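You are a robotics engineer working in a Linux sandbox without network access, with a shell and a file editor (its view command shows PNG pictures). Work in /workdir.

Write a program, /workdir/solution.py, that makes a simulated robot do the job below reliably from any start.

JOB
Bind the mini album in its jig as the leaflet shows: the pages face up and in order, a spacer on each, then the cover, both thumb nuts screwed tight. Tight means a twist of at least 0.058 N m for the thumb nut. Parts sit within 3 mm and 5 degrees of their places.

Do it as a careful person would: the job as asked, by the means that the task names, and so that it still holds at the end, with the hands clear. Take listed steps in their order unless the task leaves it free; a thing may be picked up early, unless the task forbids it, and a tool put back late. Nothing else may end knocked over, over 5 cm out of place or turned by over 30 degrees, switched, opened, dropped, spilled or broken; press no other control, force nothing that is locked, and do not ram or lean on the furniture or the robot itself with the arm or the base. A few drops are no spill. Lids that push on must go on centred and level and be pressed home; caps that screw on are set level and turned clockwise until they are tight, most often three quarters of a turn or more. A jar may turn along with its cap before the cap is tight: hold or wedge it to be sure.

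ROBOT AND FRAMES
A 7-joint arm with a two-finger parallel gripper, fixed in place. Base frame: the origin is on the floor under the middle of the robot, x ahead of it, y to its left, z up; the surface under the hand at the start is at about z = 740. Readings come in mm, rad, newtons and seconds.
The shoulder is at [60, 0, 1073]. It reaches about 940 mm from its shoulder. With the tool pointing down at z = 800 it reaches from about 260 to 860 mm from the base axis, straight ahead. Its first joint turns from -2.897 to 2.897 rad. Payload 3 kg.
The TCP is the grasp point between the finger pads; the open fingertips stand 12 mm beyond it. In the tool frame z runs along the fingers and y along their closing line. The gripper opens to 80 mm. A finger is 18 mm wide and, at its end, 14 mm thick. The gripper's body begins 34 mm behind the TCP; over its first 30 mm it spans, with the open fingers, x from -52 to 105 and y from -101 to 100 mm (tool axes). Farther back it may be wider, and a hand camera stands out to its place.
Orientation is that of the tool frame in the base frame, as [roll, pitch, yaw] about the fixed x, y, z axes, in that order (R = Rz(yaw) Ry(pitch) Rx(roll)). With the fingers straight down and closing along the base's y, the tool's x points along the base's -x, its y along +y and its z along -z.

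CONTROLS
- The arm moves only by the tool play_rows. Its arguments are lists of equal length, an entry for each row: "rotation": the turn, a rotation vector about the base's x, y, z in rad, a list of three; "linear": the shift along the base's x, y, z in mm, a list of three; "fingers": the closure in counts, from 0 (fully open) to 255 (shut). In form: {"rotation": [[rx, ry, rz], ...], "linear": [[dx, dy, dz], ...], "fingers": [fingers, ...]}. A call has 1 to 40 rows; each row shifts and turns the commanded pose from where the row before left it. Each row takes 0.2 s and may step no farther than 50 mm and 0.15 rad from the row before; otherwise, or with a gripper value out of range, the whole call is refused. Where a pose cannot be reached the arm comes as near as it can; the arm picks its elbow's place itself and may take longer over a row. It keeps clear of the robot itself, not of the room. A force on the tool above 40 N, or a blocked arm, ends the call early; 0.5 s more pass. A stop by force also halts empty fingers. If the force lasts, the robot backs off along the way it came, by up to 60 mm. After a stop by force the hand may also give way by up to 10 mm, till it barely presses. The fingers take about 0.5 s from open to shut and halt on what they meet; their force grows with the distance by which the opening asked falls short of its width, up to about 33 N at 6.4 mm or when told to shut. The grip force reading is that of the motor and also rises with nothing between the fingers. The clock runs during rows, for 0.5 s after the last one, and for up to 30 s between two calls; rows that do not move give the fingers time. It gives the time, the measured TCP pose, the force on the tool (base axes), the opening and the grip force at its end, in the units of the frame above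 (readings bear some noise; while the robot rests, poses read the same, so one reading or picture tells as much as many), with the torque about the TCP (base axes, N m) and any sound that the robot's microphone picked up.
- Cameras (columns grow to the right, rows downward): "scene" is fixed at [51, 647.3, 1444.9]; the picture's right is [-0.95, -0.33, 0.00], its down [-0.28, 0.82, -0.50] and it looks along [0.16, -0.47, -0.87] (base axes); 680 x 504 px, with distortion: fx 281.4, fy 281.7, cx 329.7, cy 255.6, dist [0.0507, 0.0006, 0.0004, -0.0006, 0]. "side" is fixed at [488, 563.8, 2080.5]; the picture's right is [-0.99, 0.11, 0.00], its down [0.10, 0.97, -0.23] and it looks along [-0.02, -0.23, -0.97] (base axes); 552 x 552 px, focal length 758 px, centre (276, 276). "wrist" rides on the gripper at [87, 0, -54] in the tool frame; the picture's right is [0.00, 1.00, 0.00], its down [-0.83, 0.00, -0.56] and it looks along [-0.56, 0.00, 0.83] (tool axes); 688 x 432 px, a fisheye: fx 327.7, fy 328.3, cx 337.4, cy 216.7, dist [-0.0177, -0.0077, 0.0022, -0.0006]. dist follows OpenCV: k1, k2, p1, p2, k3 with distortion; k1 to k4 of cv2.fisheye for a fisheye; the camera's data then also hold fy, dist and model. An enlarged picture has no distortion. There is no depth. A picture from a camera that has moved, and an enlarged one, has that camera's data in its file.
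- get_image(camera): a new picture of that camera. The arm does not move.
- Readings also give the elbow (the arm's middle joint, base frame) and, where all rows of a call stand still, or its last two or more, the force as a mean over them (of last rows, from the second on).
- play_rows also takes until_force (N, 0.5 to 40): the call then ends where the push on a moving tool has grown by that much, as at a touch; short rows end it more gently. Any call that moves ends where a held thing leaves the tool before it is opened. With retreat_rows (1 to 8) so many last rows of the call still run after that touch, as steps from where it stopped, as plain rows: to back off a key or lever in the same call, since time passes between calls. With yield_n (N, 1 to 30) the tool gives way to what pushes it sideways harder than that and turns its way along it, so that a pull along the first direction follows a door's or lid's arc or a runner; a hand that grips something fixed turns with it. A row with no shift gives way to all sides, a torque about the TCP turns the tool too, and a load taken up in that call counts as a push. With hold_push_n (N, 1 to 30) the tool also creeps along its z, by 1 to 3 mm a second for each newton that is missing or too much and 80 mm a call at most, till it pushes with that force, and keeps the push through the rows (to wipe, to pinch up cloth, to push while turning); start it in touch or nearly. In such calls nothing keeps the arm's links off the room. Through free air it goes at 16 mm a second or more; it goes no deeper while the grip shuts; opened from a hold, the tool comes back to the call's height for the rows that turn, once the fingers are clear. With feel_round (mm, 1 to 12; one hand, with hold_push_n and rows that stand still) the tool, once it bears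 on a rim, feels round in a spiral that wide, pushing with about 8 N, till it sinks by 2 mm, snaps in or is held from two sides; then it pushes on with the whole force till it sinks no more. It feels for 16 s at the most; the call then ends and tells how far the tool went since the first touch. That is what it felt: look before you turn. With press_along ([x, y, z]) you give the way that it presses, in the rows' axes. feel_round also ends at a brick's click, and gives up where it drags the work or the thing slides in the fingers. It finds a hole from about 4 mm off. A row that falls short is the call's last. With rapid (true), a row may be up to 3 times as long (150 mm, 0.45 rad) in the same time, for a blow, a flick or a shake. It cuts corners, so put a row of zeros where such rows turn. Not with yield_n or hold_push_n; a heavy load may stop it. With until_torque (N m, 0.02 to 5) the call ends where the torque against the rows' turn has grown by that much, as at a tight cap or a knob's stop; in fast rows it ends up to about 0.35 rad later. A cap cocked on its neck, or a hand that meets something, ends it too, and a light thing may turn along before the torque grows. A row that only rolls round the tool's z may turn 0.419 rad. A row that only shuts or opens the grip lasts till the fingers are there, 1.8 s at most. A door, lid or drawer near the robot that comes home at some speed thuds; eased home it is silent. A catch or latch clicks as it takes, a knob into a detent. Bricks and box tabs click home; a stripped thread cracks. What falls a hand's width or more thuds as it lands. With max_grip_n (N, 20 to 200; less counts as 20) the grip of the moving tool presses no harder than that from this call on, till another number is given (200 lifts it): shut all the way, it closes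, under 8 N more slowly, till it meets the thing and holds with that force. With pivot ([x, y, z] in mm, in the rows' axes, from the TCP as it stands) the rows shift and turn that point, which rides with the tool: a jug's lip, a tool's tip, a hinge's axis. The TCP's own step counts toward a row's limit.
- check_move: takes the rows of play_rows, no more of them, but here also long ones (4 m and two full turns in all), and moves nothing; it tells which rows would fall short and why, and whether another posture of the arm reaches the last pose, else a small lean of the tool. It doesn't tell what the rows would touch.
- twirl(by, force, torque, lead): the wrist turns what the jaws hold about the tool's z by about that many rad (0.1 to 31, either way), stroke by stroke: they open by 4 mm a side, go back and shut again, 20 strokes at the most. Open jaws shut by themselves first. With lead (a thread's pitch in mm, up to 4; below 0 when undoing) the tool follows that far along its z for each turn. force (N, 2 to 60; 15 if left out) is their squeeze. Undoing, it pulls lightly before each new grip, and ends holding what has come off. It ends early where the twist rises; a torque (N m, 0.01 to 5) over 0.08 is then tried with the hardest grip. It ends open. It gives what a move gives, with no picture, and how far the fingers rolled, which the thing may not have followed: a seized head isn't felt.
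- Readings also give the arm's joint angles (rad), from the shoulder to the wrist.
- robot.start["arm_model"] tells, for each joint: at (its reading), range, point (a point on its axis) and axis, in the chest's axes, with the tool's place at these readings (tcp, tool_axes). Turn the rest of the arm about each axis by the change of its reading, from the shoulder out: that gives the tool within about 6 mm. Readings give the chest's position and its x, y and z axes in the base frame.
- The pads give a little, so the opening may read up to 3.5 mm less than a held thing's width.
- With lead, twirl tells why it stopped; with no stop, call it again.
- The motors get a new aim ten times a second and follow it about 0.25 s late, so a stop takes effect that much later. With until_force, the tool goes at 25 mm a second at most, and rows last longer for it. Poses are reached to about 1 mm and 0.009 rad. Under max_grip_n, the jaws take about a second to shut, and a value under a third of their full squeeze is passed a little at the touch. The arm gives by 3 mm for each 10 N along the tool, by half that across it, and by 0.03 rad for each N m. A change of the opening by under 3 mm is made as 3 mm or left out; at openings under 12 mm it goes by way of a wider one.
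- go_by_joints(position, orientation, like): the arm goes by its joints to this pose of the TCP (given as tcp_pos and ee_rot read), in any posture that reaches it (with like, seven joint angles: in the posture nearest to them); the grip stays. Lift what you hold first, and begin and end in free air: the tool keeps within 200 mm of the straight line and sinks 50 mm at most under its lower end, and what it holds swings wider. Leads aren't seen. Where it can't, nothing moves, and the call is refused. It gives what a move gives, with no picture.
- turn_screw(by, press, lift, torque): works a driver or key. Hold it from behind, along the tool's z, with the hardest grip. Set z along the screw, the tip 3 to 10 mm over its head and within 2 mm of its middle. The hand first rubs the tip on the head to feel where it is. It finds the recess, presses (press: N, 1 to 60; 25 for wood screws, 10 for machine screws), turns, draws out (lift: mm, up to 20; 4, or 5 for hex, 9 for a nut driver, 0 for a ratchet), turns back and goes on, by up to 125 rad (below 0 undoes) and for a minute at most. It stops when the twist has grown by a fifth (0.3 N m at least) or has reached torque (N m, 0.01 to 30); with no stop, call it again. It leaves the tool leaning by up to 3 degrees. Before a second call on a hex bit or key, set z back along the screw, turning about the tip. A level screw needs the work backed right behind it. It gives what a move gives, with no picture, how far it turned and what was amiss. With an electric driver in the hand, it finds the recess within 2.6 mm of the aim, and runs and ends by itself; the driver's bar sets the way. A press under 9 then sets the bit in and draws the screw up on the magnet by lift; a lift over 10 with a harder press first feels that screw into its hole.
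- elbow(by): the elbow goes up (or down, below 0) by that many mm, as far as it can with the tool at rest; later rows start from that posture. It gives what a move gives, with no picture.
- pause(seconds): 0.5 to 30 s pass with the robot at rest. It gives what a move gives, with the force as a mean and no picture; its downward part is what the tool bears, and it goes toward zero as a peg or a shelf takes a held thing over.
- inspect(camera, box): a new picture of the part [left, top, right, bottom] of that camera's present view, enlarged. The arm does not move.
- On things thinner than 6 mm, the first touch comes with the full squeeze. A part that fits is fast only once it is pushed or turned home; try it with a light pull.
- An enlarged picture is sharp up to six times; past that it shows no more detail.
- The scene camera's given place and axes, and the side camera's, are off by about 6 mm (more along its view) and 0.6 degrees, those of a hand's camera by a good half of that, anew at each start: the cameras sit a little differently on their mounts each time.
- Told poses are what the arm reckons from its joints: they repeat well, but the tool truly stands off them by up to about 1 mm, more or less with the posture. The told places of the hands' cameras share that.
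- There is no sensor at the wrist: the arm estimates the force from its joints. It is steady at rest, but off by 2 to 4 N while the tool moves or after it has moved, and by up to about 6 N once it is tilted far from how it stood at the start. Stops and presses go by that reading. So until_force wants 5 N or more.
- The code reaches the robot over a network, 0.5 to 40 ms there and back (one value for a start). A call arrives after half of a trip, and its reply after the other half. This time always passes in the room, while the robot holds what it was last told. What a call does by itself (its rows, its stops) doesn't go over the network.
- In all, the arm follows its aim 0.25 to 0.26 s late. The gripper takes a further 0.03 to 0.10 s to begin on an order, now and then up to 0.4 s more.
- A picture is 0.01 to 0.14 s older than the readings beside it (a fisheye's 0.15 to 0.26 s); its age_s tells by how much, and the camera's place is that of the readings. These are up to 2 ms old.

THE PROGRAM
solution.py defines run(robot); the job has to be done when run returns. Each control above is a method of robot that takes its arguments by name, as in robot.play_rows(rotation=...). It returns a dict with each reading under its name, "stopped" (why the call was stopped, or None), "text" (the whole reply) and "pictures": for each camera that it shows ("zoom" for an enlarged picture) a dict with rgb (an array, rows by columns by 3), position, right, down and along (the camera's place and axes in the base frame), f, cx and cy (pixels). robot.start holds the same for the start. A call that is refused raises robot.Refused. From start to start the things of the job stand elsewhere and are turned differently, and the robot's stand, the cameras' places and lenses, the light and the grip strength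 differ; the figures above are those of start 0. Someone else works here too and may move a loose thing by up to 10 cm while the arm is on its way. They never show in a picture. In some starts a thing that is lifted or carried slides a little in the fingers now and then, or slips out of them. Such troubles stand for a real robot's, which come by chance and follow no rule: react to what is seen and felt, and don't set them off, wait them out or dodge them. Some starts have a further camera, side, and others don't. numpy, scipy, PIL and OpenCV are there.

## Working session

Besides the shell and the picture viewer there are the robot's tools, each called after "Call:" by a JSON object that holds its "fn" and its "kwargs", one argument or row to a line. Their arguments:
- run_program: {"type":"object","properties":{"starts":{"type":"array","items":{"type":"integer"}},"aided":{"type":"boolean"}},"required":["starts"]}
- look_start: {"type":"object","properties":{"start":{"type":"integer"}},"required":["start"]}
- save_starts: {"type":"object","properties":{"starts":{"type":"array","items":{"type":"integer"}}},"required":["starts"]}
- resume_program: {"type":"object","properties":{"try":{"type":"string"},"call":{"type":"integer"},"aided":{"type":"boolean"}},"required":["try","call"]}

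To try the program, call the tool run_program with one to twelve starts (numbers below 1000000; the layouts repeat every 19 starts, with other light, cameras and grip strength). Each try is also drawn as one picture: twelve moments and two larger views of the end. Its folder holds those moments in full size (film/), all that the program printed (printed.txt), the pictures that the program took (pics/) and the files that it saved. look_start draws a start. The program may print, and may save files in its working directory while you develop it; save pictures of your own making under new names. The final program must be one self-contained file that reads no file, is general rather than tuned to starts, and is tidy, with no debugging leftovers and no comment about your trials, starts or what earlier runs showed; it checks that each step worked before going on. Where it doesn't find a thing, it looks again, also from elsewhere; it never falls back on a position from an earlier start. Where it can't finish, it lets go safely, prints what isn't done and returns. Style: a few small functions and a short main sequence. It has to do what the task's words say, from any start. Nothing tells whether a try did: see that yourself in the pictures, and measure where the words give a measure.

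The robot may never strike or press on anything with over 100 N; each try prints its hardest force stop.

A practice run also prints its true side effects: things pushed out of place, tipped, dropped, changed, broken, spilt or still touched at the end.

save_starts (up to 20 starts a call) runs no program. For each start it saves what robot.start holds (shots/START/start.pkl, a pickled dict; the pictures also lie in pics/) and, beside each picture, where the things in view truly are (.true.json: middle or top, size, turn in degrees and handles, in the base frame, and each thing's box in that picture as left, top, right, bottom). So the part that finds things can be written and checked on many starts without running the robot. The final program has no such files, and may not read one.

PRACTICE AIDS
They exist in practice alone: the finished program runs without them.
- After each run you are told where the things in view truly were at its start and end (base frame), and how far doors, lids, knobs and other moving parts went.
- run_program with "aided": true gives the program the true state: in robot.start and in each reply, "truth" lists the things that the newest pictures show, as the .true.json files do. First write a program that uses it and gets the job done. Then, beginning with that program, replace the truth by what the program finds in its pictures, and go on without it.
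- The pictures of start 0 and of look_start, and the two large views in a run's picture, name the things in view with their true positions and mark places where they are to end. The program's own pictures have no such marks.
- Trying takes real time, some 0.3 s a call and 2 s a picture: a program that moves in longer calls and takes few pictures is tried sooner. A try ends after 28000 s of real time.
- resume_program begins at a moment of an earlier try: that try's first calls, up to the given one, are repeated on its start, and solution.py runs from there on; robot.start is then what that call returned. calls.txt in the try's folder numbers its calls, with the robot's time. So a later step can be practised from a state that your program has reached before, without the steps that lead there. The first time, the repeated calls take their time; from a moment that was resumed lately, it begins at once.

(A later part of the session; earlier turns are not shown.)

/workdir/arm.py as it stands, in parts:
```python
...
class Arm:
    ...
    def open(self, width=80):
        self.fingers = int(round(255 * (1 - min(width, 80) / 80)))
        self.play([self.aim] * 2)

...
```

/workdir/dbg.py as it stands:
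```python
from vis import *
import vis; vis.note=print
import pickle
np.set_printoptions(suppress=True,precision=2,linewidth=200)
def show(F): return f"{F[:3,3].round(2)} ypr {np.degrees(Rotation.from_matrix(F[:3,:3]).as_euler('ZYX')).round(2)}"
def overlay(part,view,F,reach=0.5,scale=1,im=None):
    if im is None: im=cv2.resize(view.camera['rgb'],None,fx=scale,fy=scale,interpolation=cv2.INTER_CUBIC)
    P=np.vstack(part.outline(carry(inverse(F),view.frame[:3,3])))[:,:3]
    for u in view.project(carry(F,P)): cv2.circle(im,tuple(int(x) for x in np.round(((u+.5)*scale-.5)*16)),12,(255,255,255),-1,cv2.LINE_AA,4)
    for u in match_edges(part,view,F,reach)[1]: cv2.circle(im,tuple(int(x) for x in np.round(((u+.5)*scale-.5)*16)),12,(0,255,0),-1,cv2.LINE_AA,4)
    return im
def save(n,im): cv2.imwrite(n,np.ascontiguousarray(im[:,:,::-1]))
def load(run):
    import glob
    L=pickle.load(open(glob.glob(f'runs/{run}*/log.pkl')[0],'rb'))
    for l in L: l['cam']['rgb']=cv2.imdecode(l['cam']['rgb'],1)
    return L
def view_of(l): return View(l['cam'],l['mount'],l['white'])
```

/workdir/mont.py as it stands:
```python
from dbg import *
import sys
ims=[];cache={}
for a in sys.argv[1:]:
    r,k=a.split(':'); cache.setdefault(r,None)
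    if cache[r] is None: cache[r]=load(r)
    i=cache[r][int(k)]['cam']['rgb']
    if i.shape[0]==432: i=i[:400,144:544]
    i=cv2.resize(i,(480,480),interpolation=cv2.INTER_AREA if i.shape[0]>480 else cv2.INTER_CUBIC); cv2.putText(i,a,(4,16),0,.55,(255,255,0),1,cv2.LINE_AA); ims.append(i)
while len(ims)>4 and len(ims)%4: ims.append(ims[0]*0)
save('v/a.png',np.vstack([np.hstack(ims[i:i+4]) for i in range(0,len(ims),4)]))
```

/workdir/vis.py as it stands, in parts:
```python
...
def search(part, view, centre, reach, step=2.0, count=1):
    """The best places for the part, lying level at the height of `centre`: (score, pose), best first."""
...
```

```bash
cd /workdir && python summ.py 024 150 | awk '/start76/{skip=1} /start77/{skip=0} !skip'
```

```text
== runs/024_start77 levels 46 | looks 96 | 96] DONE 855.2
   [74] hold 2.99 [-29.5  -66.12  -3.63] ypr [1.59 0.   0.05] lean 0.0 0.0 1.0 [-3.9 -3.1 24.9 25.9 79.9]
   [74] STOP stopped in row 22: the force on the tool changed by as much as was asked; the commanded po [523.6, 264.9, 768.0] [-0.4, 0.6, 1.5] 0.2 393.8
   [75] hold 1.23 [-29.21 -90.62  -4.15] ypr [ 1.58 -0.01  0.05] lean 0.0 28.0 1.0 [19.1 11.4 42.9 35.  79.4]
   [76] close spacer strip 0.57 [509.09 250.16 755.17] ypr [-43.    -1.14  -0.16] twist -2.01 1.276
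== runs/024_start79 levels 54 | looks 106 | 06] DONE 869.3
   [21] FAR 0.6 0.79 [0.04 0.01 0.65] ypr [ 0.04 -0.84  1.76]
   [49] FAR 0.61 0.84 [0.05 0.   0.71] ypr [ 0.04 -0.94  2.11]
   [51] FAR 0.61 0.71 [0.11 0.24 1.67] ypr [ 0.47 -2.3   3.32]
   [65] FAR 0.6 0.79 [0.01 0.05 1.03] ypr [ 0.12 -1.19  2.45]
   [76] hold 1.04 [  7.53 -81.09  -2.78] ypr [-16.28  -0.05   0.02] lean 0.0 0.0 1.0 [ 8.1 -2.2 29.9 26.7 80.7]
   [76] STOP stopped in row 22: the force on the tool passed its limit at 40 N (the readings are from a [218.8, 443.3, 768.7] [0.0, -2.0, 0.4] 0.8 398.3
   [84] FAR 0.61 0.84 [-0.    0.    0.68] ypr [ 0.05 -0.71  2.62]
   [86] FAR 0.61 0.77 [-0.35  0.36  1.66] ypr [ 0.04 -0.44 -2.31]
   [87] FAR 0.65 0.84 [-0.03 -0.03  0.17] ypr [ 0.   -0.04  2.17]
   [97] hold 2.09 [17.96 57.25 -8.22] ypr [90.08 -0.   -0.05] lean 0.0 0.0 1.0 [ 2.2  7.1 28.2  4.3 64.8]
   [98] close thumb nut 0.35 [229.44 586.56 750.5 ] ypr [90. -0. -0.] twist -0.5 0.108
== runs/024_start80 levels 51 | looks 100 | 00] DONE 847.0
   [23] FAR 0.66 0.78 [0.01 0.   0.16] ypr [ 0.01 -0.22  0.08]
   [68] FAR 0.6 0.8 [-0.02  0.05  0.96] ypr [ 0.11 -0.99  2.71]
== runs/024_start82 levels 65 | looks 119 | 19] DONE 931.5
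   [66] FAR 0.65 0.81 [ 0.05 -0.12  0.98] ypr [-0.15 -1.41  0.54]
   [77] hold 0.77 [ 44.24 -70.3   -1.97] ypr [-9.62 -0.01  0.09] lean 0.0 28.0 1.0 [ 3.4 13.4 28.6 27.6 81.6]
   [78] close spacer strip 0.57 [ 215.29 -432.34  756.62] ypr [-145.2    -0.08    0.02] twist -2.04 0.367
   [79] FAR 0.36 0.59 [ 9.02 -0.05  0.38] ypr [-0.04 -0.6   1.26]
   [79]   level 44 err [[8.93, 0.01, -1.08], [8.93, 0.16, -0.37]] q 0.59 off [[8.93, 0.01], [8.93, 0.16]] F -1.2 held [18.4  0.2 10.1] 14.7
   [80] FAR 0.36 0.59 [ 7.41 -0.04  0.27] ypr [-0.01 -0.3   1.44]
   [80]   level 44 err [[7.35, 0.05, -0.2], [7.35, 0.14, -0.46]] q 0.59 off [[7.35, 0.05], [7.35, 0.14]] F -1.4 held [11.   0.2  9.8] 14.7
   [83] FAR 0.34 0.7 [ 9.03 -0.02 -0.37] ypr [-0.03  0.66  0.62]
   [84] FAR 0.42 0.7 [ 0.13  0.   -0.83] ypr [0.02 1.16 0.2 ]
   [86]   level 44 err [[-0.11, -0.38, 0.03], [-0.12, -0.47, 1.45]] q 0.46 off [[-0.05, -1.02], [-0.07, -1.1]] F -1.3 held [-1.7  0.1 10.2] 14.7
   [87] FAR 0.46 0.71 [-0.21  0.   -0.96] ypr [-0.    1.41  0.26]
   [88]   level 44 err [[0.83, -0.02, -0.99], [0.76, 0.03, 2.47]] q 0.39 off [[0.88, -0.66], [0.82, -0.61]] F -1.5 held [-1.7  0.4 10.1] 14.7
   [89] FAR 0.4 0.6 [-0.34 -0.06 -1.21] ypr [-0.07  1.57  0.25]
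   [90]   level 44 err [[0.45, -0.27, -0.42], [0.42, -0.25, 1.96]] q 0.4 off [[0.51, -0.91], [0.47, -0.89]] F -0.9 held [-1.8  0.2 10.3] 14.7
   [91] FAR 0.45 0.66 [-0.11 -0.03 -1.11] ypr [-0.05  1.49 -0.02]
   [92] FAR 0.46 0.67 [-0.32  0.05 -2.25] ypr [0.08 2.98 0.99]
   [93]   level 44 err [[0.63, 0.24, -1.61], [0.51, 0.36, 3.08]] q 0.46 off [[0.69, -0.4], [0.57, -0.28]] F -0.7 held [-1.5  0.1 10.4] 14.7
   [94]   level 44 err [[-0.25, 0.27, 0.4], [-0.27, 0.5, 2.17]] q 0.39 off [[-0.2, -0.36], [-0.22, -0.13]] F -1.3 held [-1.6 -0.2  9.5] 14.7
   [94] STOP stopped in row 5: the force on the tool changed by as much as was asked; the commanded pos [217.2, -432.4, 776.1] [-1.0, 1.5, 2.7] 14.7 440.
   [95] PLACED spacer strip [-0.    0.45  3.61] ypr [ 0.01 -0.03  0.  ] [0.03, 0.03, 0.0] 452.7
   [96] STOP stopped in row 21: the force on the tool changed by as much as was asked; the commanded po [234.7, -413.5, 768.3] [0.3, 0.6, 0.6] 0.0 468.6
   [102] FAR 0.61 0.85 [ 0.44 -0.06  0.75] ypr [-0.07 -1.28  0.27]
== runs/024_start83 levels 52 | looks 103 | 03] DONE 898.6
   [74] hold 1.1 [-34.15 -84.24  -3.34] ypr [15.97 -0.    0.  ] lean 0.0 -28.0 1.0 [17.1 16.2 27.7 32.2 80.2]
   [76] FAR 0.66 0.85 [ 0.38 -0.01  0.37] ypr [-0.01 -0.81  0.43]
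   [102] on tip [0.2 0.1 3.5] [-1.8, -2.4, 10.5] [0. 0.]
   [102] on tip [-0.7  0.3  3.5] [-3.7, 1.5, 10.8] [-0.3  0.3]
   [102] twirl 0.075 the twist at the wrist rose to the torque asked for 0.0 [500.8, 346.5, 811.8] [-1.3, 1.1, 0.7] 28.0 1.501 
== runs/024_start84 levels 71 | looks 130 | 30] DONE 971.0
   [39] STOP stopped in row 10: the held thing left the tool; the commanded pose is now the measured on [629.9, 328.2, 816.3] [0.3, -1.1, 1.5] 42.3 206.5
   [40] PLACED leaf page [2.94 0.27 0.11] ypr [-0.42 -0.25  0.1 ] [0.28, 0.29, 0.29, 0.09, 0.01, 0.02] 213.2
   [72] STOP stopped in row 5: the held thing left the tool; the commanded pose is now the measured one [566.6, 411.2, 834.7] [0.3, -0.7, 1.2] 37.8 386.6
   [73] PLACED flower page [-1.2   0.03 14.74] ypr [-0.08  0.13 -4.  ] [0.0, 0.0, 0.02, 0.02] 392.6
   [95] FAR 0.62 0.79 [ 0.07 -0.04  0.59] ypr [-0.   -0.73  2.27]
   [118]   posts [ 1.72  0.4  -1.88] 1.0
   [124] GRASP FAILED 0.0
   [127] STOP stopped in row 8: the force on the tool changed by as much as was asked; the commanded pos [623.1, 324.5, 810.8] [-0.1, -1.9, 0.8] 16.8 778
== runs/024_start85 levels 49 | looks 103 | 03] DONE 926.4
   [77] STOP stopped in row 23: the force on the tool changed by as much as was asked; the commanded po [205.2, -442.5, 770.4] [0.6, 0.5, 0.5] 19.9 404.1
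   [77] GRASP FAILED 19.9
   [78] hold 1.65 [  6.08 -71.06  -3.21] ypr [-10.58   0.01   0.1 ] lean 0.0 -14.0 1.0 [-2.3  6.2 26.4 26.4 80.4]
   [78] STOP stopped in row 22: the force on the tool changed by as much as was asked; the commanded po [200.9, -438.0, 768.2] [0.2, -0.9, 1.7] 0.0 427.6
   [79] STOP stopped in row 22: the force on the tool changed by as much as was asked; the commanded po [187.6, -419.2, 768.2] [-0.3, -0.9, -0.5] 0.0 455
   [97] close thumb nut 0.52 [ 277.49 -559.04  750.47] ypr [-45.  -0.  -0.] twist -0.36 -0.028
== runs/024_start86 levels 51 | looks 105 | 05] DONE 886.2
   [99] close thumb nut 0.0 [680.29 110.3  750.57] ypr [-90.  -0.  -0.] twist -2.55 1.716
   [102] STOP stopped in row 9: the force on the tool changed by as much as was asked; the commanded pos [520.6, -162.8, 808.0] [-0.1, 0.4, 1.1] 16.8 702
== runs/024_start87 levels 67 | looks 116 | 16] DONE 862.6
   [86] FAR 0.59 0.85 [ 0.04 -0.02  0.19] ypr [-0.02 -0.25  0.23]
== runs/024_start89 levels 52 | looks 102 | 02] DONE 861.6
   [80] hold 2.68 [-14.65 -62.23  -2.69] ypr [-1.4  -0.04  0.01] lean 0.0 0.0 1.0 [-6.2  4.2 23.8 26.8 80.8]
   [80] STOP stopped in row 23: the force on the tool changed by as much as was asked; the commanded po [397.0, 328.2, 768.1] [1.4, 0.8, 0.9] 0.0 407.9
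   [82] close spacer strip 0.62 [381.45 315.15 756.32] ypr [-46.22  -0.21  -0.03] twist -2.36 1.689
   [83]   level 44 err [[1.21, 0.23, -0.36], [1.21, 0.47, -0.7]] q 0.51 off [[1.21, 0.23], [1.21, 0.47]] F 1.3 held [13.3 -0.2  8.9] 14.7
   [84]   level 37.5 err [[-0.22, -0.41, 0.49], [-0.23, -0.29, 0.75]] q 0.49 off [[-0.22, -0.41], [-0.23, -0.29]] F 0.8 held [13.4 -0.1  8.9] 14.7
   [85]   level 34 err [[-0.16, -0.39, 0.17], [-0.16, -0.3, 0.4]] q 0.5 off [[0.02, -0.17], [0.02, -0.08]] F 0.9 held [13.4 -0.2  8.9] 14.7
   [86]   level 28.5 err [[-0.1, -0.51, 0.13], [-0.1, -0.44, -0.28]] q 0.42 off [[-0.1, -0.51], [-0.1, -0.44]] F 0.9 held [13.4 -0.4  8.8] 14.7
== runs/024_start93 levels 50 | looks 99 | 99] DONE 845.9
   [65] hold 1.9 [-214.65   60.38   -1.88] ypr [-11.06   0.02   0.04] lean 0.0 0.0 -1.0 [14.6 -3.5 56.1 38.  61.7]
   [77] FAR-refused 0.37 0.67 [-4.05  0.38  2.18] ypr [ 0.02 -0.18 -1.92]
   [77]   level 28.5 err [[-0.5, -0.25, 0.79], [-0.5, -0.73, 0.31]] q 0.37 off [[-0.5, -0.25], [-0.5, -0.73]] F 3.6 held [ 0.6 -0.4  8. ] 14.9
   [98] nut in hand [-0.17  1.76 -0.02] ypr [ 0.17 -0.    0.09] [-0.2  -0.13  0.27] ypr [ 0.17 -0.    0.09] 0.52
   [98] on tip [0.3 0.7 2.8] [1.7, -0.2, 3.8] [0. 0.]
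```

```bash
cd /workdir && grep -E "PLACED" runs/024_start76/notes.txt | cut -c1-130 | head -12; sed -n 170,186p runs/024_start76/notes.txt | cut -c1-170; python mont.py 024_start76:90 024_start76:95 024_start76:100 024_start76:122
```

```text
[17] PLACED heart page [-0.3   0.24  0.51] ypr [-0.03  0.07  0.02] [0.96, 0.96, 0.96, 0.96, 0.96, 0.96, 0.06, 0.04, 0.01] 72.5
[24] PLACED spacer strip [ 0.08 -0.2   0.14] ypr [ 0.   -0.01 -0.  ] [0.96, 0.96, 0.01, 0.01, 0.01, 0.03, 0.03, 0.0] 111.2
[31] PLACED star page [ 0.16 -0.12  0.36] ypr [-0.14 -0.01  0.11] [0.87, 0.87, 0.87, 0.35, 0.34, 0.86, 0.02] 150.4
[42] PLACED spacer strip [-0.09  0.52  0.21] ypr [-0.01  0.03  0.  ] [0.97, 0.97, 0.02, 0.01, 0.03, 0.03, 0.0] 196.8
[49] PLACED leaf page [0.19 0.47 0.39] ypr [ 0.02  0.05 -0.03] [0.95, 0.95, 0.95, 0.37, 0.37, 0.07] 235.3
[56] PLACED spacer strip [0.29 0.09 0.11] ypr [ 0.04 -0.18 -0.  ] [0.97, 0.97, 0.01, 0.03, 0.03, 0.0] 274.0
[65] PLACED butterfly page [-0.28  0.06  0.13] ypr [0.02 0.11 1.03] [0.95, 0.95, 0.95, 0.37, 0.37] 316.3
[72] PLACED spacer strip [-0.32  0.   -0.28] ypr [-0.01  0.11 -0.  ] [0.96, 0.21, 0.03, 0.0, 0.0] 353.0
[79] PLACED flower page [-0.15  0.44 -0.25] ypr [-0.01 -0.   -0.2 ] [0.94, 0.94, 0.94, 0.93] 389.8
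[90] PLACED spacer strip [ 1.71 -0.3   1.51] ypr [-0.05 -0.21  0.  ] [1.0, 0.96, 0.25] 434.4
[122] PLACED album cover [-0.21 -0.21  1.08] ypr [-0.06 -0.38 14.41] [0.98, 0.98, 0.98] 515.7
[123] PLACED album cover [-0.85  0.32 -0.75] ypr [-0.12 -0.13 21.13] [0.1, 0.16, 0.15] 539.9
[85]   level 28.5 err [[0.72, 0.39, 2.68], [0.72, 0.28, 2.51]] q 0.37 off [[0.72, 0.39], [0.72, 0.28]] F 6.3 held [27.7  0.5  8.6] 15.1
[86] FAR-refused 0.37 0.5 [ 6.24 -0.03  0.17] ypr [-0.   -0.32  1.93]
[86]   posts [-0.99  0.05  1.86] 0.96
[86]   level 34 err [[0.16, -0.24, -0.65], [0.16, -0.39, -0.7]] q 0.37 off [[1.16, -0.34], [1.16, -0.38]] F -0.8 held [27.7  0.3  8.3] 15.1
[87]   level 28.5 err [[1.49, 0.2, 2.16], [1.48, 0.15, 1.38]] q 0.39 off [[1.49, 0.2], [1.48, 0.15]] F 3.1 held [27.7  0.5  8.3] 15.1
[88] FAR-refused 0.36 0.57 [ 3.4  -0.04  0.12] ypr [ 0.   -0.18  2.57]
[88]   posts [-1.31  0.36  2.35] 0.94
[88]   level 34 err [[0.52, 0.31, -0.76], [0.51, 0.03, -0.25]] q 0.36 off [[1.82, 0.01], [1.82, -0.4]] F -1.6 held [27.7  0.5  8.7] 15.1
[89] FAR-refused 0.37 0.54 [ 5.14 -0.04  0.2 ] ypr [-0.   -0.22  2.59]
[89]   level 28.5 err [[1.66, 0.27, 1.16], [1.66, 0.2, 1.61]] q 0.37 off [[1.66, 0.27], [1.66, 0.2]] F -0.9 held [27.7  0.2  8.2] 15.1
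[90]   posts [ 1.92 -0.75  0.2 ] 0.4
[90] PLACED spacer strip [ 1.71 -0.3   1.51] ypr [-0.05 -0.21  0.  ] [1.0, 0.96, 0.25] 434.4
[90]   spine 1.0
[91]   seen 0.84 0.97 True [194.75 -65.03  -9.53] ypr [-14.7    0.03   0.03]
[91] hold -3.64 [194.75 -65.03  -9.53] ypr [-14.7    0.03   0.03] lean 0.0 0.0 1.0 [92.3 80.3 82.1 20.  81.5]
[92] close album cover 0.91 [648.23 148.6  753.87] ypr [-59.68  -0.47  -0.15] twist -2.09 1.358
[92] at grip [-0.2  0.8  0.1] [0.8, -0.7, 0.3]
```

View /workdir/v/a.png

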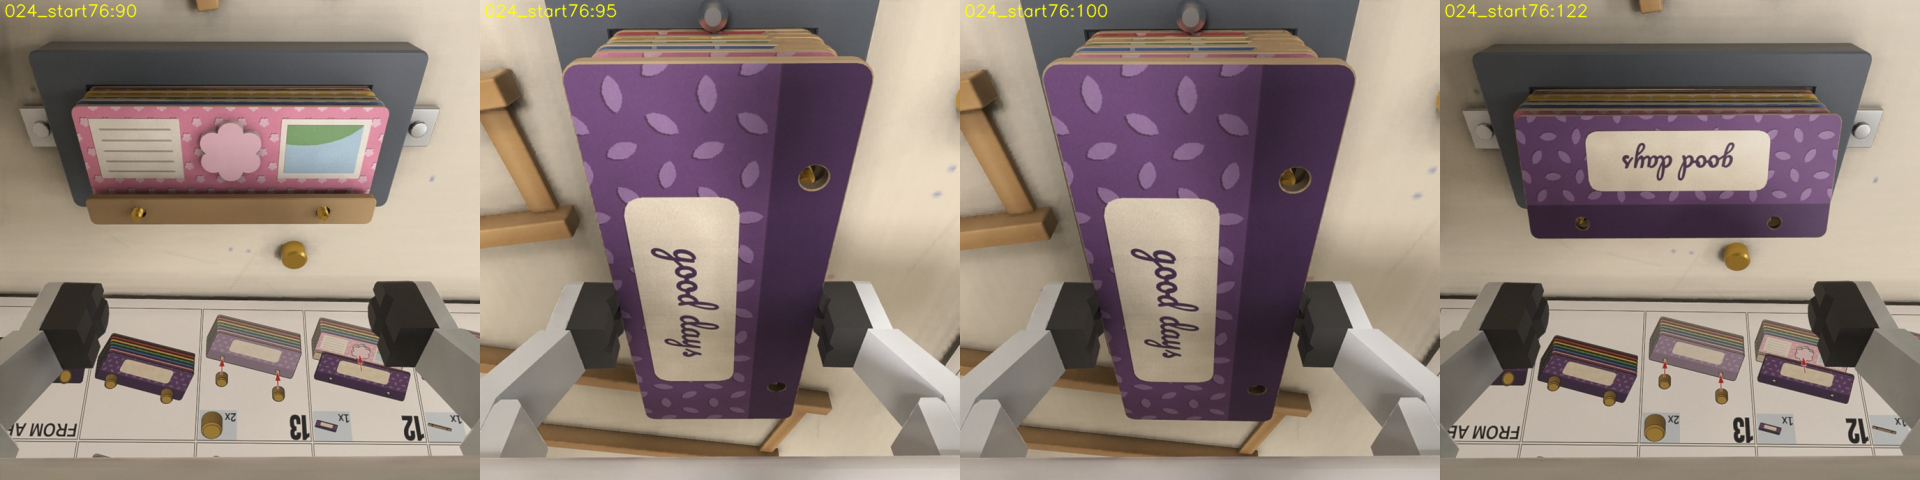

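```bash
cd /workdir && grep -E " posts | mount " runs/024_start76/notes.txt | head -42 | cut -c1-130; sed -n 155,171p runs/024_start76/notes.txt | cut -c1-170; python mont.py 024_start76:82 024_start76:84 024_start76:86 024_start76:88
```

```text
[8] mount [-0.43  3.56 -6.71] ypr [ 0.26 -0.01 -0.01] album [559.01 328.92 758.53] ypr [-45.13  -0.06  -0.05] 0.99
[13]   posts [-0.11 -0.32 -0.03] 0.9
[15]   posts [0.04 0.17 0.14] 0.92
[17]   posts [-0.03 -0.27 -0.3 ] 1.0
[22]   posts [0.38 0.29 0.13] 0.8
[24]   posts [ 0.12 -0.23  0.25] 1.0
[31]   posts [ 0.01 -0.25 -0.26] 1.0
[36]   posts [-0.17  0.57 -0.02] 0.61
[38]   posts [-0.44  0.13  0.22] 0.57
[40]   posts [0.11 0.05 0.06] 0.59
[42]   posts [ 0.41 -0.22 -0.27] 1.0
[47]   posts [0.01 0.6  0.02] 0.88
[49]   posts [ 0.15 -0.41 -0.  ] 1.0
[54]   posts [-0.38  0.48  0.3 ] 0.76
[56]   posts [ 0.23 -0.43 -0.11] 1.0
[61]   posts [-0.37  0.04  0.1 ] 0.86
[63]   posts [-0.22 -0.05 -0.18] 0.86
[65]   posts [ 0.54 -0.48 -0.23] 1.0
[70]   posts [-0.14  0.46  0.47] 0.79
[72]   posts [-0.23 -0.21 -0.32] 1.0
[77]   posts [-0.53  0.05 -0.07] 0.82
[79]   posts [ 0.24 -0.43  0.13] 1.0
[84]   posts [0.04 0.39 0.07] 0.7
[86]   posts [-0.99  0.05  1.86] 0.96
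[88]   posts [-1.31  0.36  2.35] 0.94
[90]   posts [ 1.92 -0.75  0.2 ] 0.4
[95]   posts [-0.48 -0.63 -0.35] 0.13
[97]   posts [-1.51  0.03 -1.02] 0.13
[99]   posts [-1.17 -0.51 -0.71] 0.1
[101]   posts [-1.1  -0.62 -0.72] 0.08
[103]   posts [-1.65 -0.13 -0.9 ] 0.15
[105]   posts [-1.37 -0.52 -0.86] 0.08
[107]   posts [-1.19 -0.49 -0.76] 0.08
[109]   posts [-1.07 -0.57 -0.69] 0.08
[111]   posts [-1.11 -0.42 -0.71] 0.09
[113]   posts [-1.14  0.06 -0.75] 0.14
[115]   posts [-1.19  0.05 -0.77] 0.14
[117]   posts [-1.36 -0.23 -0.73] 0.15
[119]   posts [-1.21 -0.21 -0.6 ] 0.15
[121]   posts [-1.19 -0.05 -0.73] 0.15
[122]   posts [-0.04 -1.14 -0.66] 0.14
[123]   posts [-0. -0. -0.] 0.0
[80]   seen 0.8 0.55 False [-183.28  -26.35   -4.34] ypr [-75.81   0.07  -0.04]
[80]   seen 0.78 0.73 False [-247.56 -172.91   -3.15] ypr [-75.73   0.06  -0.04]
[80]   seen 0.76 0.54 False [-153.16 -150.08   -4.46] ypr [-77.29   0.06  -0.04]
[80]   seen 0.66 0.54 False [  25.36 -155.67   -7.29] ypr [-83.38   0.06  -0.04]
[80]   seen 0.64 0.48 False [ -34.12 -163.97   -7.04] ypr [-80.6    0.07  -0.05]
[80]   seen 0.64 0.35 False [ 210.71 -167.63   -4.97] ypr [73.36 -0.03  0.08]
[80] hold 0.98 [-16.98 -80.36  -3.14] ypr [7.79 0.05 0.06] lean 0.0 28.0 1.0 [ 5.  12.4 27.3 26.5 80.4]
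[81] close spacer strip 0.57 [490.38 284.56 755.37] ypr [-37.11   0.75  -0.26] twist -1.98 1.297
[81] at grip [-0.1  0.1  0.9] [-1.8, -1.3, 3.2]
[82]   level 44 err [[0.44, 0.37, 0.13], [0.44, 0.94, 0.82]] q 0.56 off [[0.44, 0.37], [0.44, 0.94]] F 0.3 held [27.7  0.2  9.2] 15.1
[83] FAR-refused 0.34 0.5 [ 2.53 -0.05  0.23] ypr [-0.03 -0.37  2.2 ]
[83]   level 37.5 err [[0.77, 0.1, 0.83], [0.77, 0.03, 0.3]] q 0.34 off [[0.77, 0.1], [0.77, 0.03]] F 0.8 held [27.7  0.2  8.3] 15.1
[84] FAR-refused 0.39 0.58 [ 8.09 -0.05  0.24] ypr [ 0.   -0.23  3.18]
[84]   posts [0.04 0.39 0.07] 0.7
[84]   level 34 err [[0.89, -0.08, 0.22], [0.88, -0.28, -0.73]] q 0.39 off [[0.84, -0.52], [0.84, -0.62]] F 3.3 held [27.7  0.4  8.7] 15.1
[85]   level 28.5 err [[0.72, 0.39, 2.68], [0.72, 0.28, 2.51]] q 0.37 off [[0.72, 0.39], [0.72, 0.28]] F 6.3 held [27.7  0.5  8.6] 15.1
[86] FAR-refused 0.37 0.5 [ 6.24 -0.03  0.17] ypr [-0.   -0.32  1.93]
```

View /workdir/v/a.png

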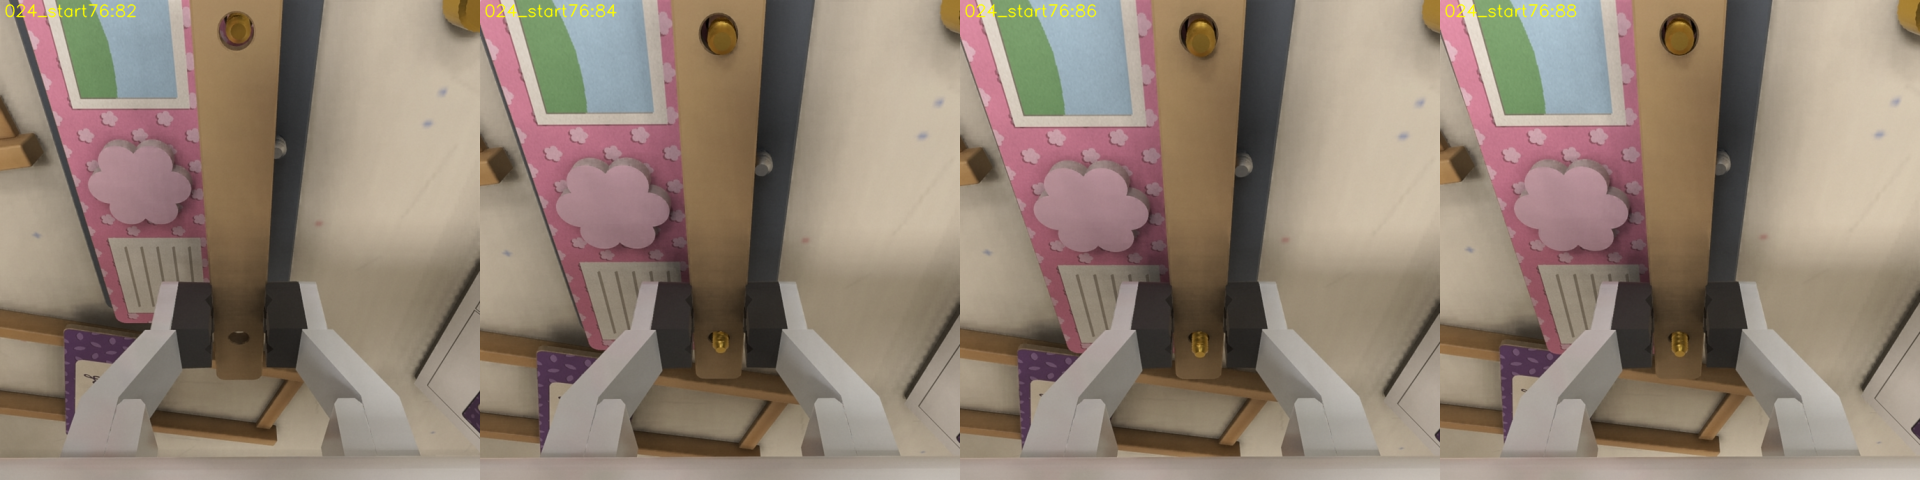

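```bash
cd /workdir && grep -A14 -E "^\[74\] hold" runs/024_start83/notes.txt | cut -c1-170; echo; grep -A16 -E "^\[76\] hold" runs/024_start79/notes.txt | cut -c1-200; grep -n -B3 -A2 "40 N" runs/024_start79/calls.txt | cut -c1-400; grep -n "def holds" -A8 main_v021.py; grep -n "def slide_clear" -A16 main_v021.py; grep -E "hold|STOP|touch|slid|GRASP|grip" runs/024_start85/notes.txt | grep -E "^\[(7[5-9]|8[0-3])\]" | cut -c1-190
```

```text
[74] hold 1.1 [-34.15 -84.24  -3.34] ypr [15.97 -0.    0.  ] lean 0.0 -28.0 1.0 [17.1 16.2 27.7 32.2 80.2]
[75] close spacer strip 0.84 [371.39 327.65 756.06] ypr [-28.34  -0.16  -0.24] twist -2.17 1.648
[75] at grip [-0.1  0.1  0.3] [-2.0, -0.5, 4.4]
[76] FAR 0.66 0.85 [ 0.38 -0.01  0.37] ypr [-0.01 -0.81  0.43]
[76]   level 44 err [[0.71, 0.18, 0.55], [0.71, 0.23, 0.92]] q 0.85 off [[0.71, 0.18], [0.71, 0.23]] F 1.7 held [-28.3   0.2   8.1] 14.8
[77]   level 37.5 err [[-0.36, 0.11, 0.41], [-0.36, 0.2, -0.18]] q 0.7 off [[-0.36, 0.11], [-0.36, 0.2]] F 2.4 held [-28.5   0.4   8.7] 14.8
[78]   posts [-0.22  0.44  0.42] 0.74
[78]   level 34 err [[-0.38, -0.02, 0.16], [-0.38, 0.08, 0.23]] q 0.69 off [[-0.16, -0.43], [-0.16, -0.39]] F 2.5 held [-28.1   0.1   8.6] 14.8
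[79]   level 28.5 err [[-0.43, 0.28, 2.74], [-0.43, 0.29, 2.63]] q 0.67 off [[-0.43, 0.28], [-0.43, 0.29]] F 9.5 held [-28.1   0.1   8.6] 14.8
[80]   posts [-0.35  0.32 -0.24] 0.76
[80]   level 34 err [[-0.63, 0.35, -0.71], [-0.63, 0.41, -0.79]] q 0.64 off [[-0.27, -0.02], [-0.28, 0.14]] F 2.5 held [-27.9   0.2   8.7] 14.8
[81]   level 28.5 err [[-0.3, 0.24, 2.93], [-0.3, 0.38, 2.78]] q 0.66 off [[-0.3, 0.24], [-0.3, 0.38]] F 8.7 held [-27.8   0.1   8.7] 14.8
[82]   posts [0.11 0.03 0.09] 0.71
[82]   level 34 err [[0.41, 0.3, -0.15], [0.41, 0.5, -0.31]] q 0.66 off [[0.3, 0.24], [0.3, 0.49]] F 2.1 held [-28.1   0.3   8.6] 14.8
[83]   level 28.5 err [[0.52, 0.15, 0.42], [0.47, 0.48, 3.22]] q 0.68 off [[0.52, 0.15], [0.47, 0.48]] F 5.0 held [-28.2  -0.    7.5] 14.8

[76] hold 1.04 [  7.53 -81.09  -2.78] ypr [-16.28  -0.05   0.02] lean 0.0 0.0 1.0 [ 8.1 -2.2 29.9 26.7 80.7]
[76] STOP stopped in row 22: the force on the tool passed its limit at 40 N (the readings are from a [218.8, 443.3, 768.7] [0.0, -2.0, 0.4] 0.8 398.3
[76] touch [ 0.6 -0.   1. ] [0.0, -2.0, 0.4]
[76] slid -1.0 25 [2.3, 2.4, 4.1]
[77]   seen 0.85 0.5 False [-174.57   -6.87   -1.29] ypr [-79.14  -0.     0.05]
[77]   seen 0.8 0.88 True [   0.04 -103.86   -4.17] ypr [-16.44  -0.05   0.02]
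[77]   seen 0.8 0.39 False [-270.36  -23.26   -1.01] ypr [-79.48  -0.01   0.05]
[77]   seen 0.77 0.47 False [-156.03 -104.77   -2.02] ypr [-78.99  -0.01   0.05]
[77]   seen 0.71 0.43 False [-251.51 -121.11   -0.69] ypr [-78.93  -0.01   0.04]
[77]   seen 0.63 0.17 False [ 244.85 -138.99   -3.39] ypr [77.84 -0.02 -0.05]
[77]   seen 0.61 0.26 False [  21.56 -142.6    -2.83] ypr [77.28 -0.02 -0.05]
[77]   seen 0.61 0.17 False [273.09  31.07  -3.47] ypr [84.38 -0.01 -0.05]
[77] hold -2.0 [   0.04 -103.86   -4.17] ypr [-16.44  -0.05   0.02] lean 0.0 0.0 1.0 [26.6 11.3 48.1 29.3 79.3]
[78] close spacer strip 0.86 [212.27 424.55 755.66] ypr [-16.53   0.02  -0.  ] twist -2.32 1.695
[78] at grip [ 0.3 -0.1 -0.5] [0.7, -0.5, 1.8]
[79]   level 44 err [[0.13, 0.25, 0.81], [0.13, 0.24, 1.11]] q 0.83 off [[0.13, 0.25], [0.13, 0.24]] F 1.1 held [0.6 0.3 7.7] 14.8
[80]   level 37.5 err [[0.24, 0.02, -0.13], [0.24, -0.04, -0.14]] q 0.84 off [[0.24, 0.02], [0.24, -0.04]] F 1.5 held [ 0.4 -0.1  7.6] 14.8
102:def holds(part, frame):
103-    """The ways to take the part, plainest first: its pose, and the tool's pose in its frame."""
104-    if part is NUT:
105-        return [(frame @ pose(turn=yaw * UP), hand_over(pose(6.5 * UP)) @ pose(turn=(0, lean, 0)))
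106-                for lean in (0, -0.25, 0.25, -0.4, 0.4) for yaw in np.radians(np.arange(0, 360, 15))]
107-    return [(frame, hand_over(turn, (x, 0, FINGERTIP - 3.5))) for x in (0, -14, 14) for turn in (np.eye(4), HALF_TURN)]
108-
109-
110-def drawback(bench, part, frame, hold, others, failed):
159:def slide_clear(arm, bench, frame):
160-    """Draws a spacer that leaves no room for a finger away from the jig, with the shut fingertips on its face."""
161-    away = np.sign(frame[:3, 1] @ (frame - bench.album)[:3, 3])
162-    first, last = (hand_over(frame, (0, away * y, 0)) for y in (4, 29))
163-    first[2, 3] = last[2, 3] = REST_TOP + SPACER.thickness + FINGERTIP - 2.5
164-    arm.travel(lifted(first, 40), bench.album)
165-    arm.open(0)
166-    arm.move(lifted(first, 8), first, last, lifted(last, 8), step=3, rest=0)
167-    note("slid", arm.reading["force"])  #D
168-    arm.move(lifted(last, 60))
169-    arm.open()
170-
171-
172-def fetch(arm, bench, part):
173-    """Finds and takes a loose part of this kind; gives its pose in the tool frame."""
174-    failed = []
175-    for viewpoint in 2 * VIEWPOINTS:
[76] hold -2.11 [  7.34 -71.51   1.9 ] ypr [-10.48   0.01   0.1 ] lean 0.0 0.0 1.0 [ 0.7  2.6 28.5 31.5 85.5]
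[77] STOP stopped in row 23: the force on the tool changed by as much as was asked; the commanded po [205.2, -442.5, 770.4] [0.6, 0.5, 0.5] 19.9 404.1
[77] at grip [ 0.6 -0.4  5.4] [0.6, 0.5, 0.5]
[77] GRASP FAILED 19.9
[78] hold 1.65 [  6.08 -71.06  -3.21] ypr [-10.58   0.01   0.1 ] lean 0.0 -14.0 1.0 [-2.3  6.2 26.4 26.4 80.4]
[78] STOP stopped in row 22: the force on the tool changed by as much as was asked; the commanded po [200.9, -438.0, 768.2] [0.2, -0.9, 1.7] 0.0 427.6
[78] touch [-0.1  0.3  0.9] [0.2, -0.9, 1.7]
[78] slid -1.0 25 [2.3, -3.0, 6.5]
[79] hold -0.66 [  1.54 -93.92  -1.98] ypr [-10.35   0.     0.1 ] lean 0.0 0.0 1.0 [20.2 10.8 42.6 31.6 81.7]
[79] STOP stopped in row 22: the force on the tool changed by as much as was asked; the commanded po [187.6, -419.2, 768.2] [-0.3, -0.9, -0.5] 0.0 455.2
[79] touch [-0.4 -0.3 -0.4] [-0.3, -0.9, -0.5]
[79] slid -1.0 25 [1.3, -2.2, 7.9]
[81] hold -3.21 [  -2.71 -117.63   -2.68] ypr [-10.48   0.01   0.1 ] lean 0.0 0.0 1.0 [40.6 13.  53.9 49.9 81. ]
[82] at grip [-0.7 -0.  -0.3] [1.2, 0.1, 0.7]
```

```bash
cd /workdir && cat > t37.py <<'EOF'
import glob,re,numpy as np
np.set_printoptions(suppress=True,precision=2)
for d in sorted(glob.glob('runs/02[014]_*')):
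    N=open(d+'/notes.txt').read().splitlines(); c=np.zeros(3); H=[]
    z0=float(re.search(r'album \[(.*?)\]',[l for l in N if ' mount ' in l][0])[1].split()[2])
    for l,m in zip(N,N[1:]):
        if l.split()[1]=='posts':
            v=np.array(l.split('[')[2].split(']')[0].split(),float); q=float(l.split()[-1])
            if q>(0.75 if 'PLACED' in m else 0.5): c=c+v; H.append(c)
    H=np.array(H); print(d,z0,'min',H.min(0),'max',H.max(0),'zsort',np.sort(H[:,2])[[1,-2]])
EOF
python t37.py; grep -B3 -A8 -E "^\[118\]   posts" runs/024_start84/notes.txt | cut -c1-180
```

```text
runs/020_start41 759.13 min [-0.53 -0.54 -0.6 ] max [ 0.45  0.4  -0.07] zsort [-0.54 -0.08]
runs/020_start42 758.52 min [-0.16 -0.84 -0.2 ] max [0.67 0.44 0.24] zsort [-0.18  0.23]
runs/020_start45 758.63 min [-0.7  -0.73 -0.24] max [0.88 0.33 0.41] zsort [-0.16  0.32]
runs/020_start47 758.34 min [-0.56 -0.43  0.91] max [0.73 0.45 1.74] zsort [1.   1.69]
runs/020_start48 758.97 min [-0.49 -0.72 -0.43] max [0.83 0.06 0.09] zsort [-0.39  0.01]
runs/020_start49 758.5 min [-0.9  -0.56 -0.29] max [0.15 0.47 0.36] zsort [-0.27  0.33]
runs/020_start50 759.01 min [-2.27 -1.03 -1.29] max [0.73 1.13 0.44] zsort [-1.17  0.24]
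runs/021_start52 759.01 min [-0.53  0.25 -0.79] max [ 0.38  0.77 -0.29] zsort [-0.7  -0.41]
runs/021_start53 758.55 min [-0.6  -0.9  -0.52] max [1.09 0.64 0.31] zsort [-0.48  0.16]
runs/021_start54 758.17 min [-0.57 -0.85  0.02] max [0.27 0.01 2.41] zsort [0.11 0.77]
runs/021_start55 758.86 min [ 0.1  -0.93 -0.68] max [5.93 1.   0.47] zsort [-0.44  0.25]
runs/021_start56 759.03 min [-0.39 -0.78  0.02] max [0.2  0.43 0.56] zsort [0.04 0.54]
runs/021_start57 758.84 min [-0.91 -0.63 -0.45] max [0.25 0.51 0.28] zsort [-0.44  0.18]
runs/021_start58 758.53 min [-0.25 -0.83 -0.11] max [0.64 0.47 0.63] zsort [0.06 0.63]
runs/021_start59 759.13 min [-0.63 -1.07 -0.  ] max [0.58 0.22 0.44] zsort [0.02 0.43]
runs/021_start60 758.9 min [-0.59 -0.68 -0.45] max [0.52 0.82 0.25] zsort [-0.42  0.19]
runs/021_start62 758.74 min [-0.2  -0.3  -0.23] max [0.89 0.27 0.13] zsort [-0.21  0.09]
runs/021_start65 758.91 min [-0.54 -0.88 -0.34] max [0.55 0.27 0.25] zsort [-0.32  0.21]
runs/021_start69 758.52 min [-0.34 -0.62 -0.19] max [0.9  0.37 0.51] zsort [-0.05  0.41]
runs/024_start76 758.53 min [-2.64 -0.61 -0.19] max [0.48 0.59 4.31] zsort [-0.18  1.96]
runs/024_start77 758.48 min [-0.69 -0.72 -0.62] max [-0.1   0.12  0.13] zsort [-0.27  0.09]
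runs/024_start79 758.59 min [-0.91 -0.79 -0.47] max [0.36 0.36 0.37] zsort [-0.34  0.28]
runs/024_start80 758.53 min [-0.68 -0.94 -0.27] max [-0.21  0.19  0.42] zsort [-0.14  0.32]
runs/024_start82 758.71 min [-0.49 -0.98 -0.67] max [ 0.52  0.45 -0.06] zsort [-0.66 -0.1 ]
runs/024_start83 759.29 min [-0.29 -0.86 -0.23] max [0.72 0.3  0.35] zsort [-0.22  0.29]
runs/024_start84 758.39 min [-2.24 -0.77 -0.31] max [-0.07  0.35  1.79] zsort [-0.27  0.49]
runs/024_start85 758.34 min [-0.82 -0.84 -0.15] max [-0.26  0.16  0.39] zsort [-0.1   0.31]
runs/024_start86 759.07 min [-0.78 -0.5  -0.46] max [0.39 0.71 0.08] zsort [-0.42  0.05]
runs/024_start87 759.04 min [-0.65 -1.23 -0.5 ] max [0.64 0.08 0.43] zsort [-0.41  0.42]
runs/024_start89 758.54 min [-0.75 -0.57 -0.2 ] max [0.59 0.61 0.48] zsort [-0.1   0.43]
runs/024_start93 758.87 min [-0.27 -0.7  -0.66] max [ 0.85  0.64 -0.19] zsort [-0.63 -0.19]
[116]   posts [-0.85 -0.09  1.3 ] 0.88
[116]   level 34 err [[0.21, 0.51, -0.28], [0.21, 0.43, -0.02]] q 0.88 off [[1.07, 0.67], [1.07, 0.44]] F -0.2 held [-0.1  0.2  7.4] 57.0
[117]   level 29 err [[1.37, 0.33, 1.27], [1.36, -0.17, 0.91]] q 0.88 off [[1.37, 0.33], [1.36, -0.17]] F 2.4 held [ 0.  -0.1  7.3] 57.0
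[118]   posts [ 1.72  0.4  -1.88] 1.0
[118] PLACED album cover [ 0.3   0.59 -0.77] ypr [ 0.14 -0.25 -0.96] [0.9, 0.9, 0.9] 546.5
[118]   spine 1.0
[119]   seen 0.84 0.88 True [56.61 97.59 -7.79] ypr [44.9  -0.02  0.01]
[119]   seen 0.73 0.44 True [213.76  54.96  -7.75] ypr [44.9  -0.02  0.01]
[119] hold -2.59 [56.61 97.59 -7.79] ypr [74.9  -0.02 -0.01] lean 0.0 0.0 1.0 [30.8 35.7 33.7  4.7 58.3]
[120] close thumb nut 0.88 [738.53 358.88 750.2 ] ypr [30. -0.  0.] twist -0.75 0.106
[120] at grip [ 0.4  0.1 -0. ] [0.3, -1.2, 1.0]
[121] nut in hand [-0.37  0.08  0.1 ] ypr [-0.23 -0.11 -0.09] [-0.4   0.29  0.23] ypr [-0.23 -0.11 -0.09] 0.58
```

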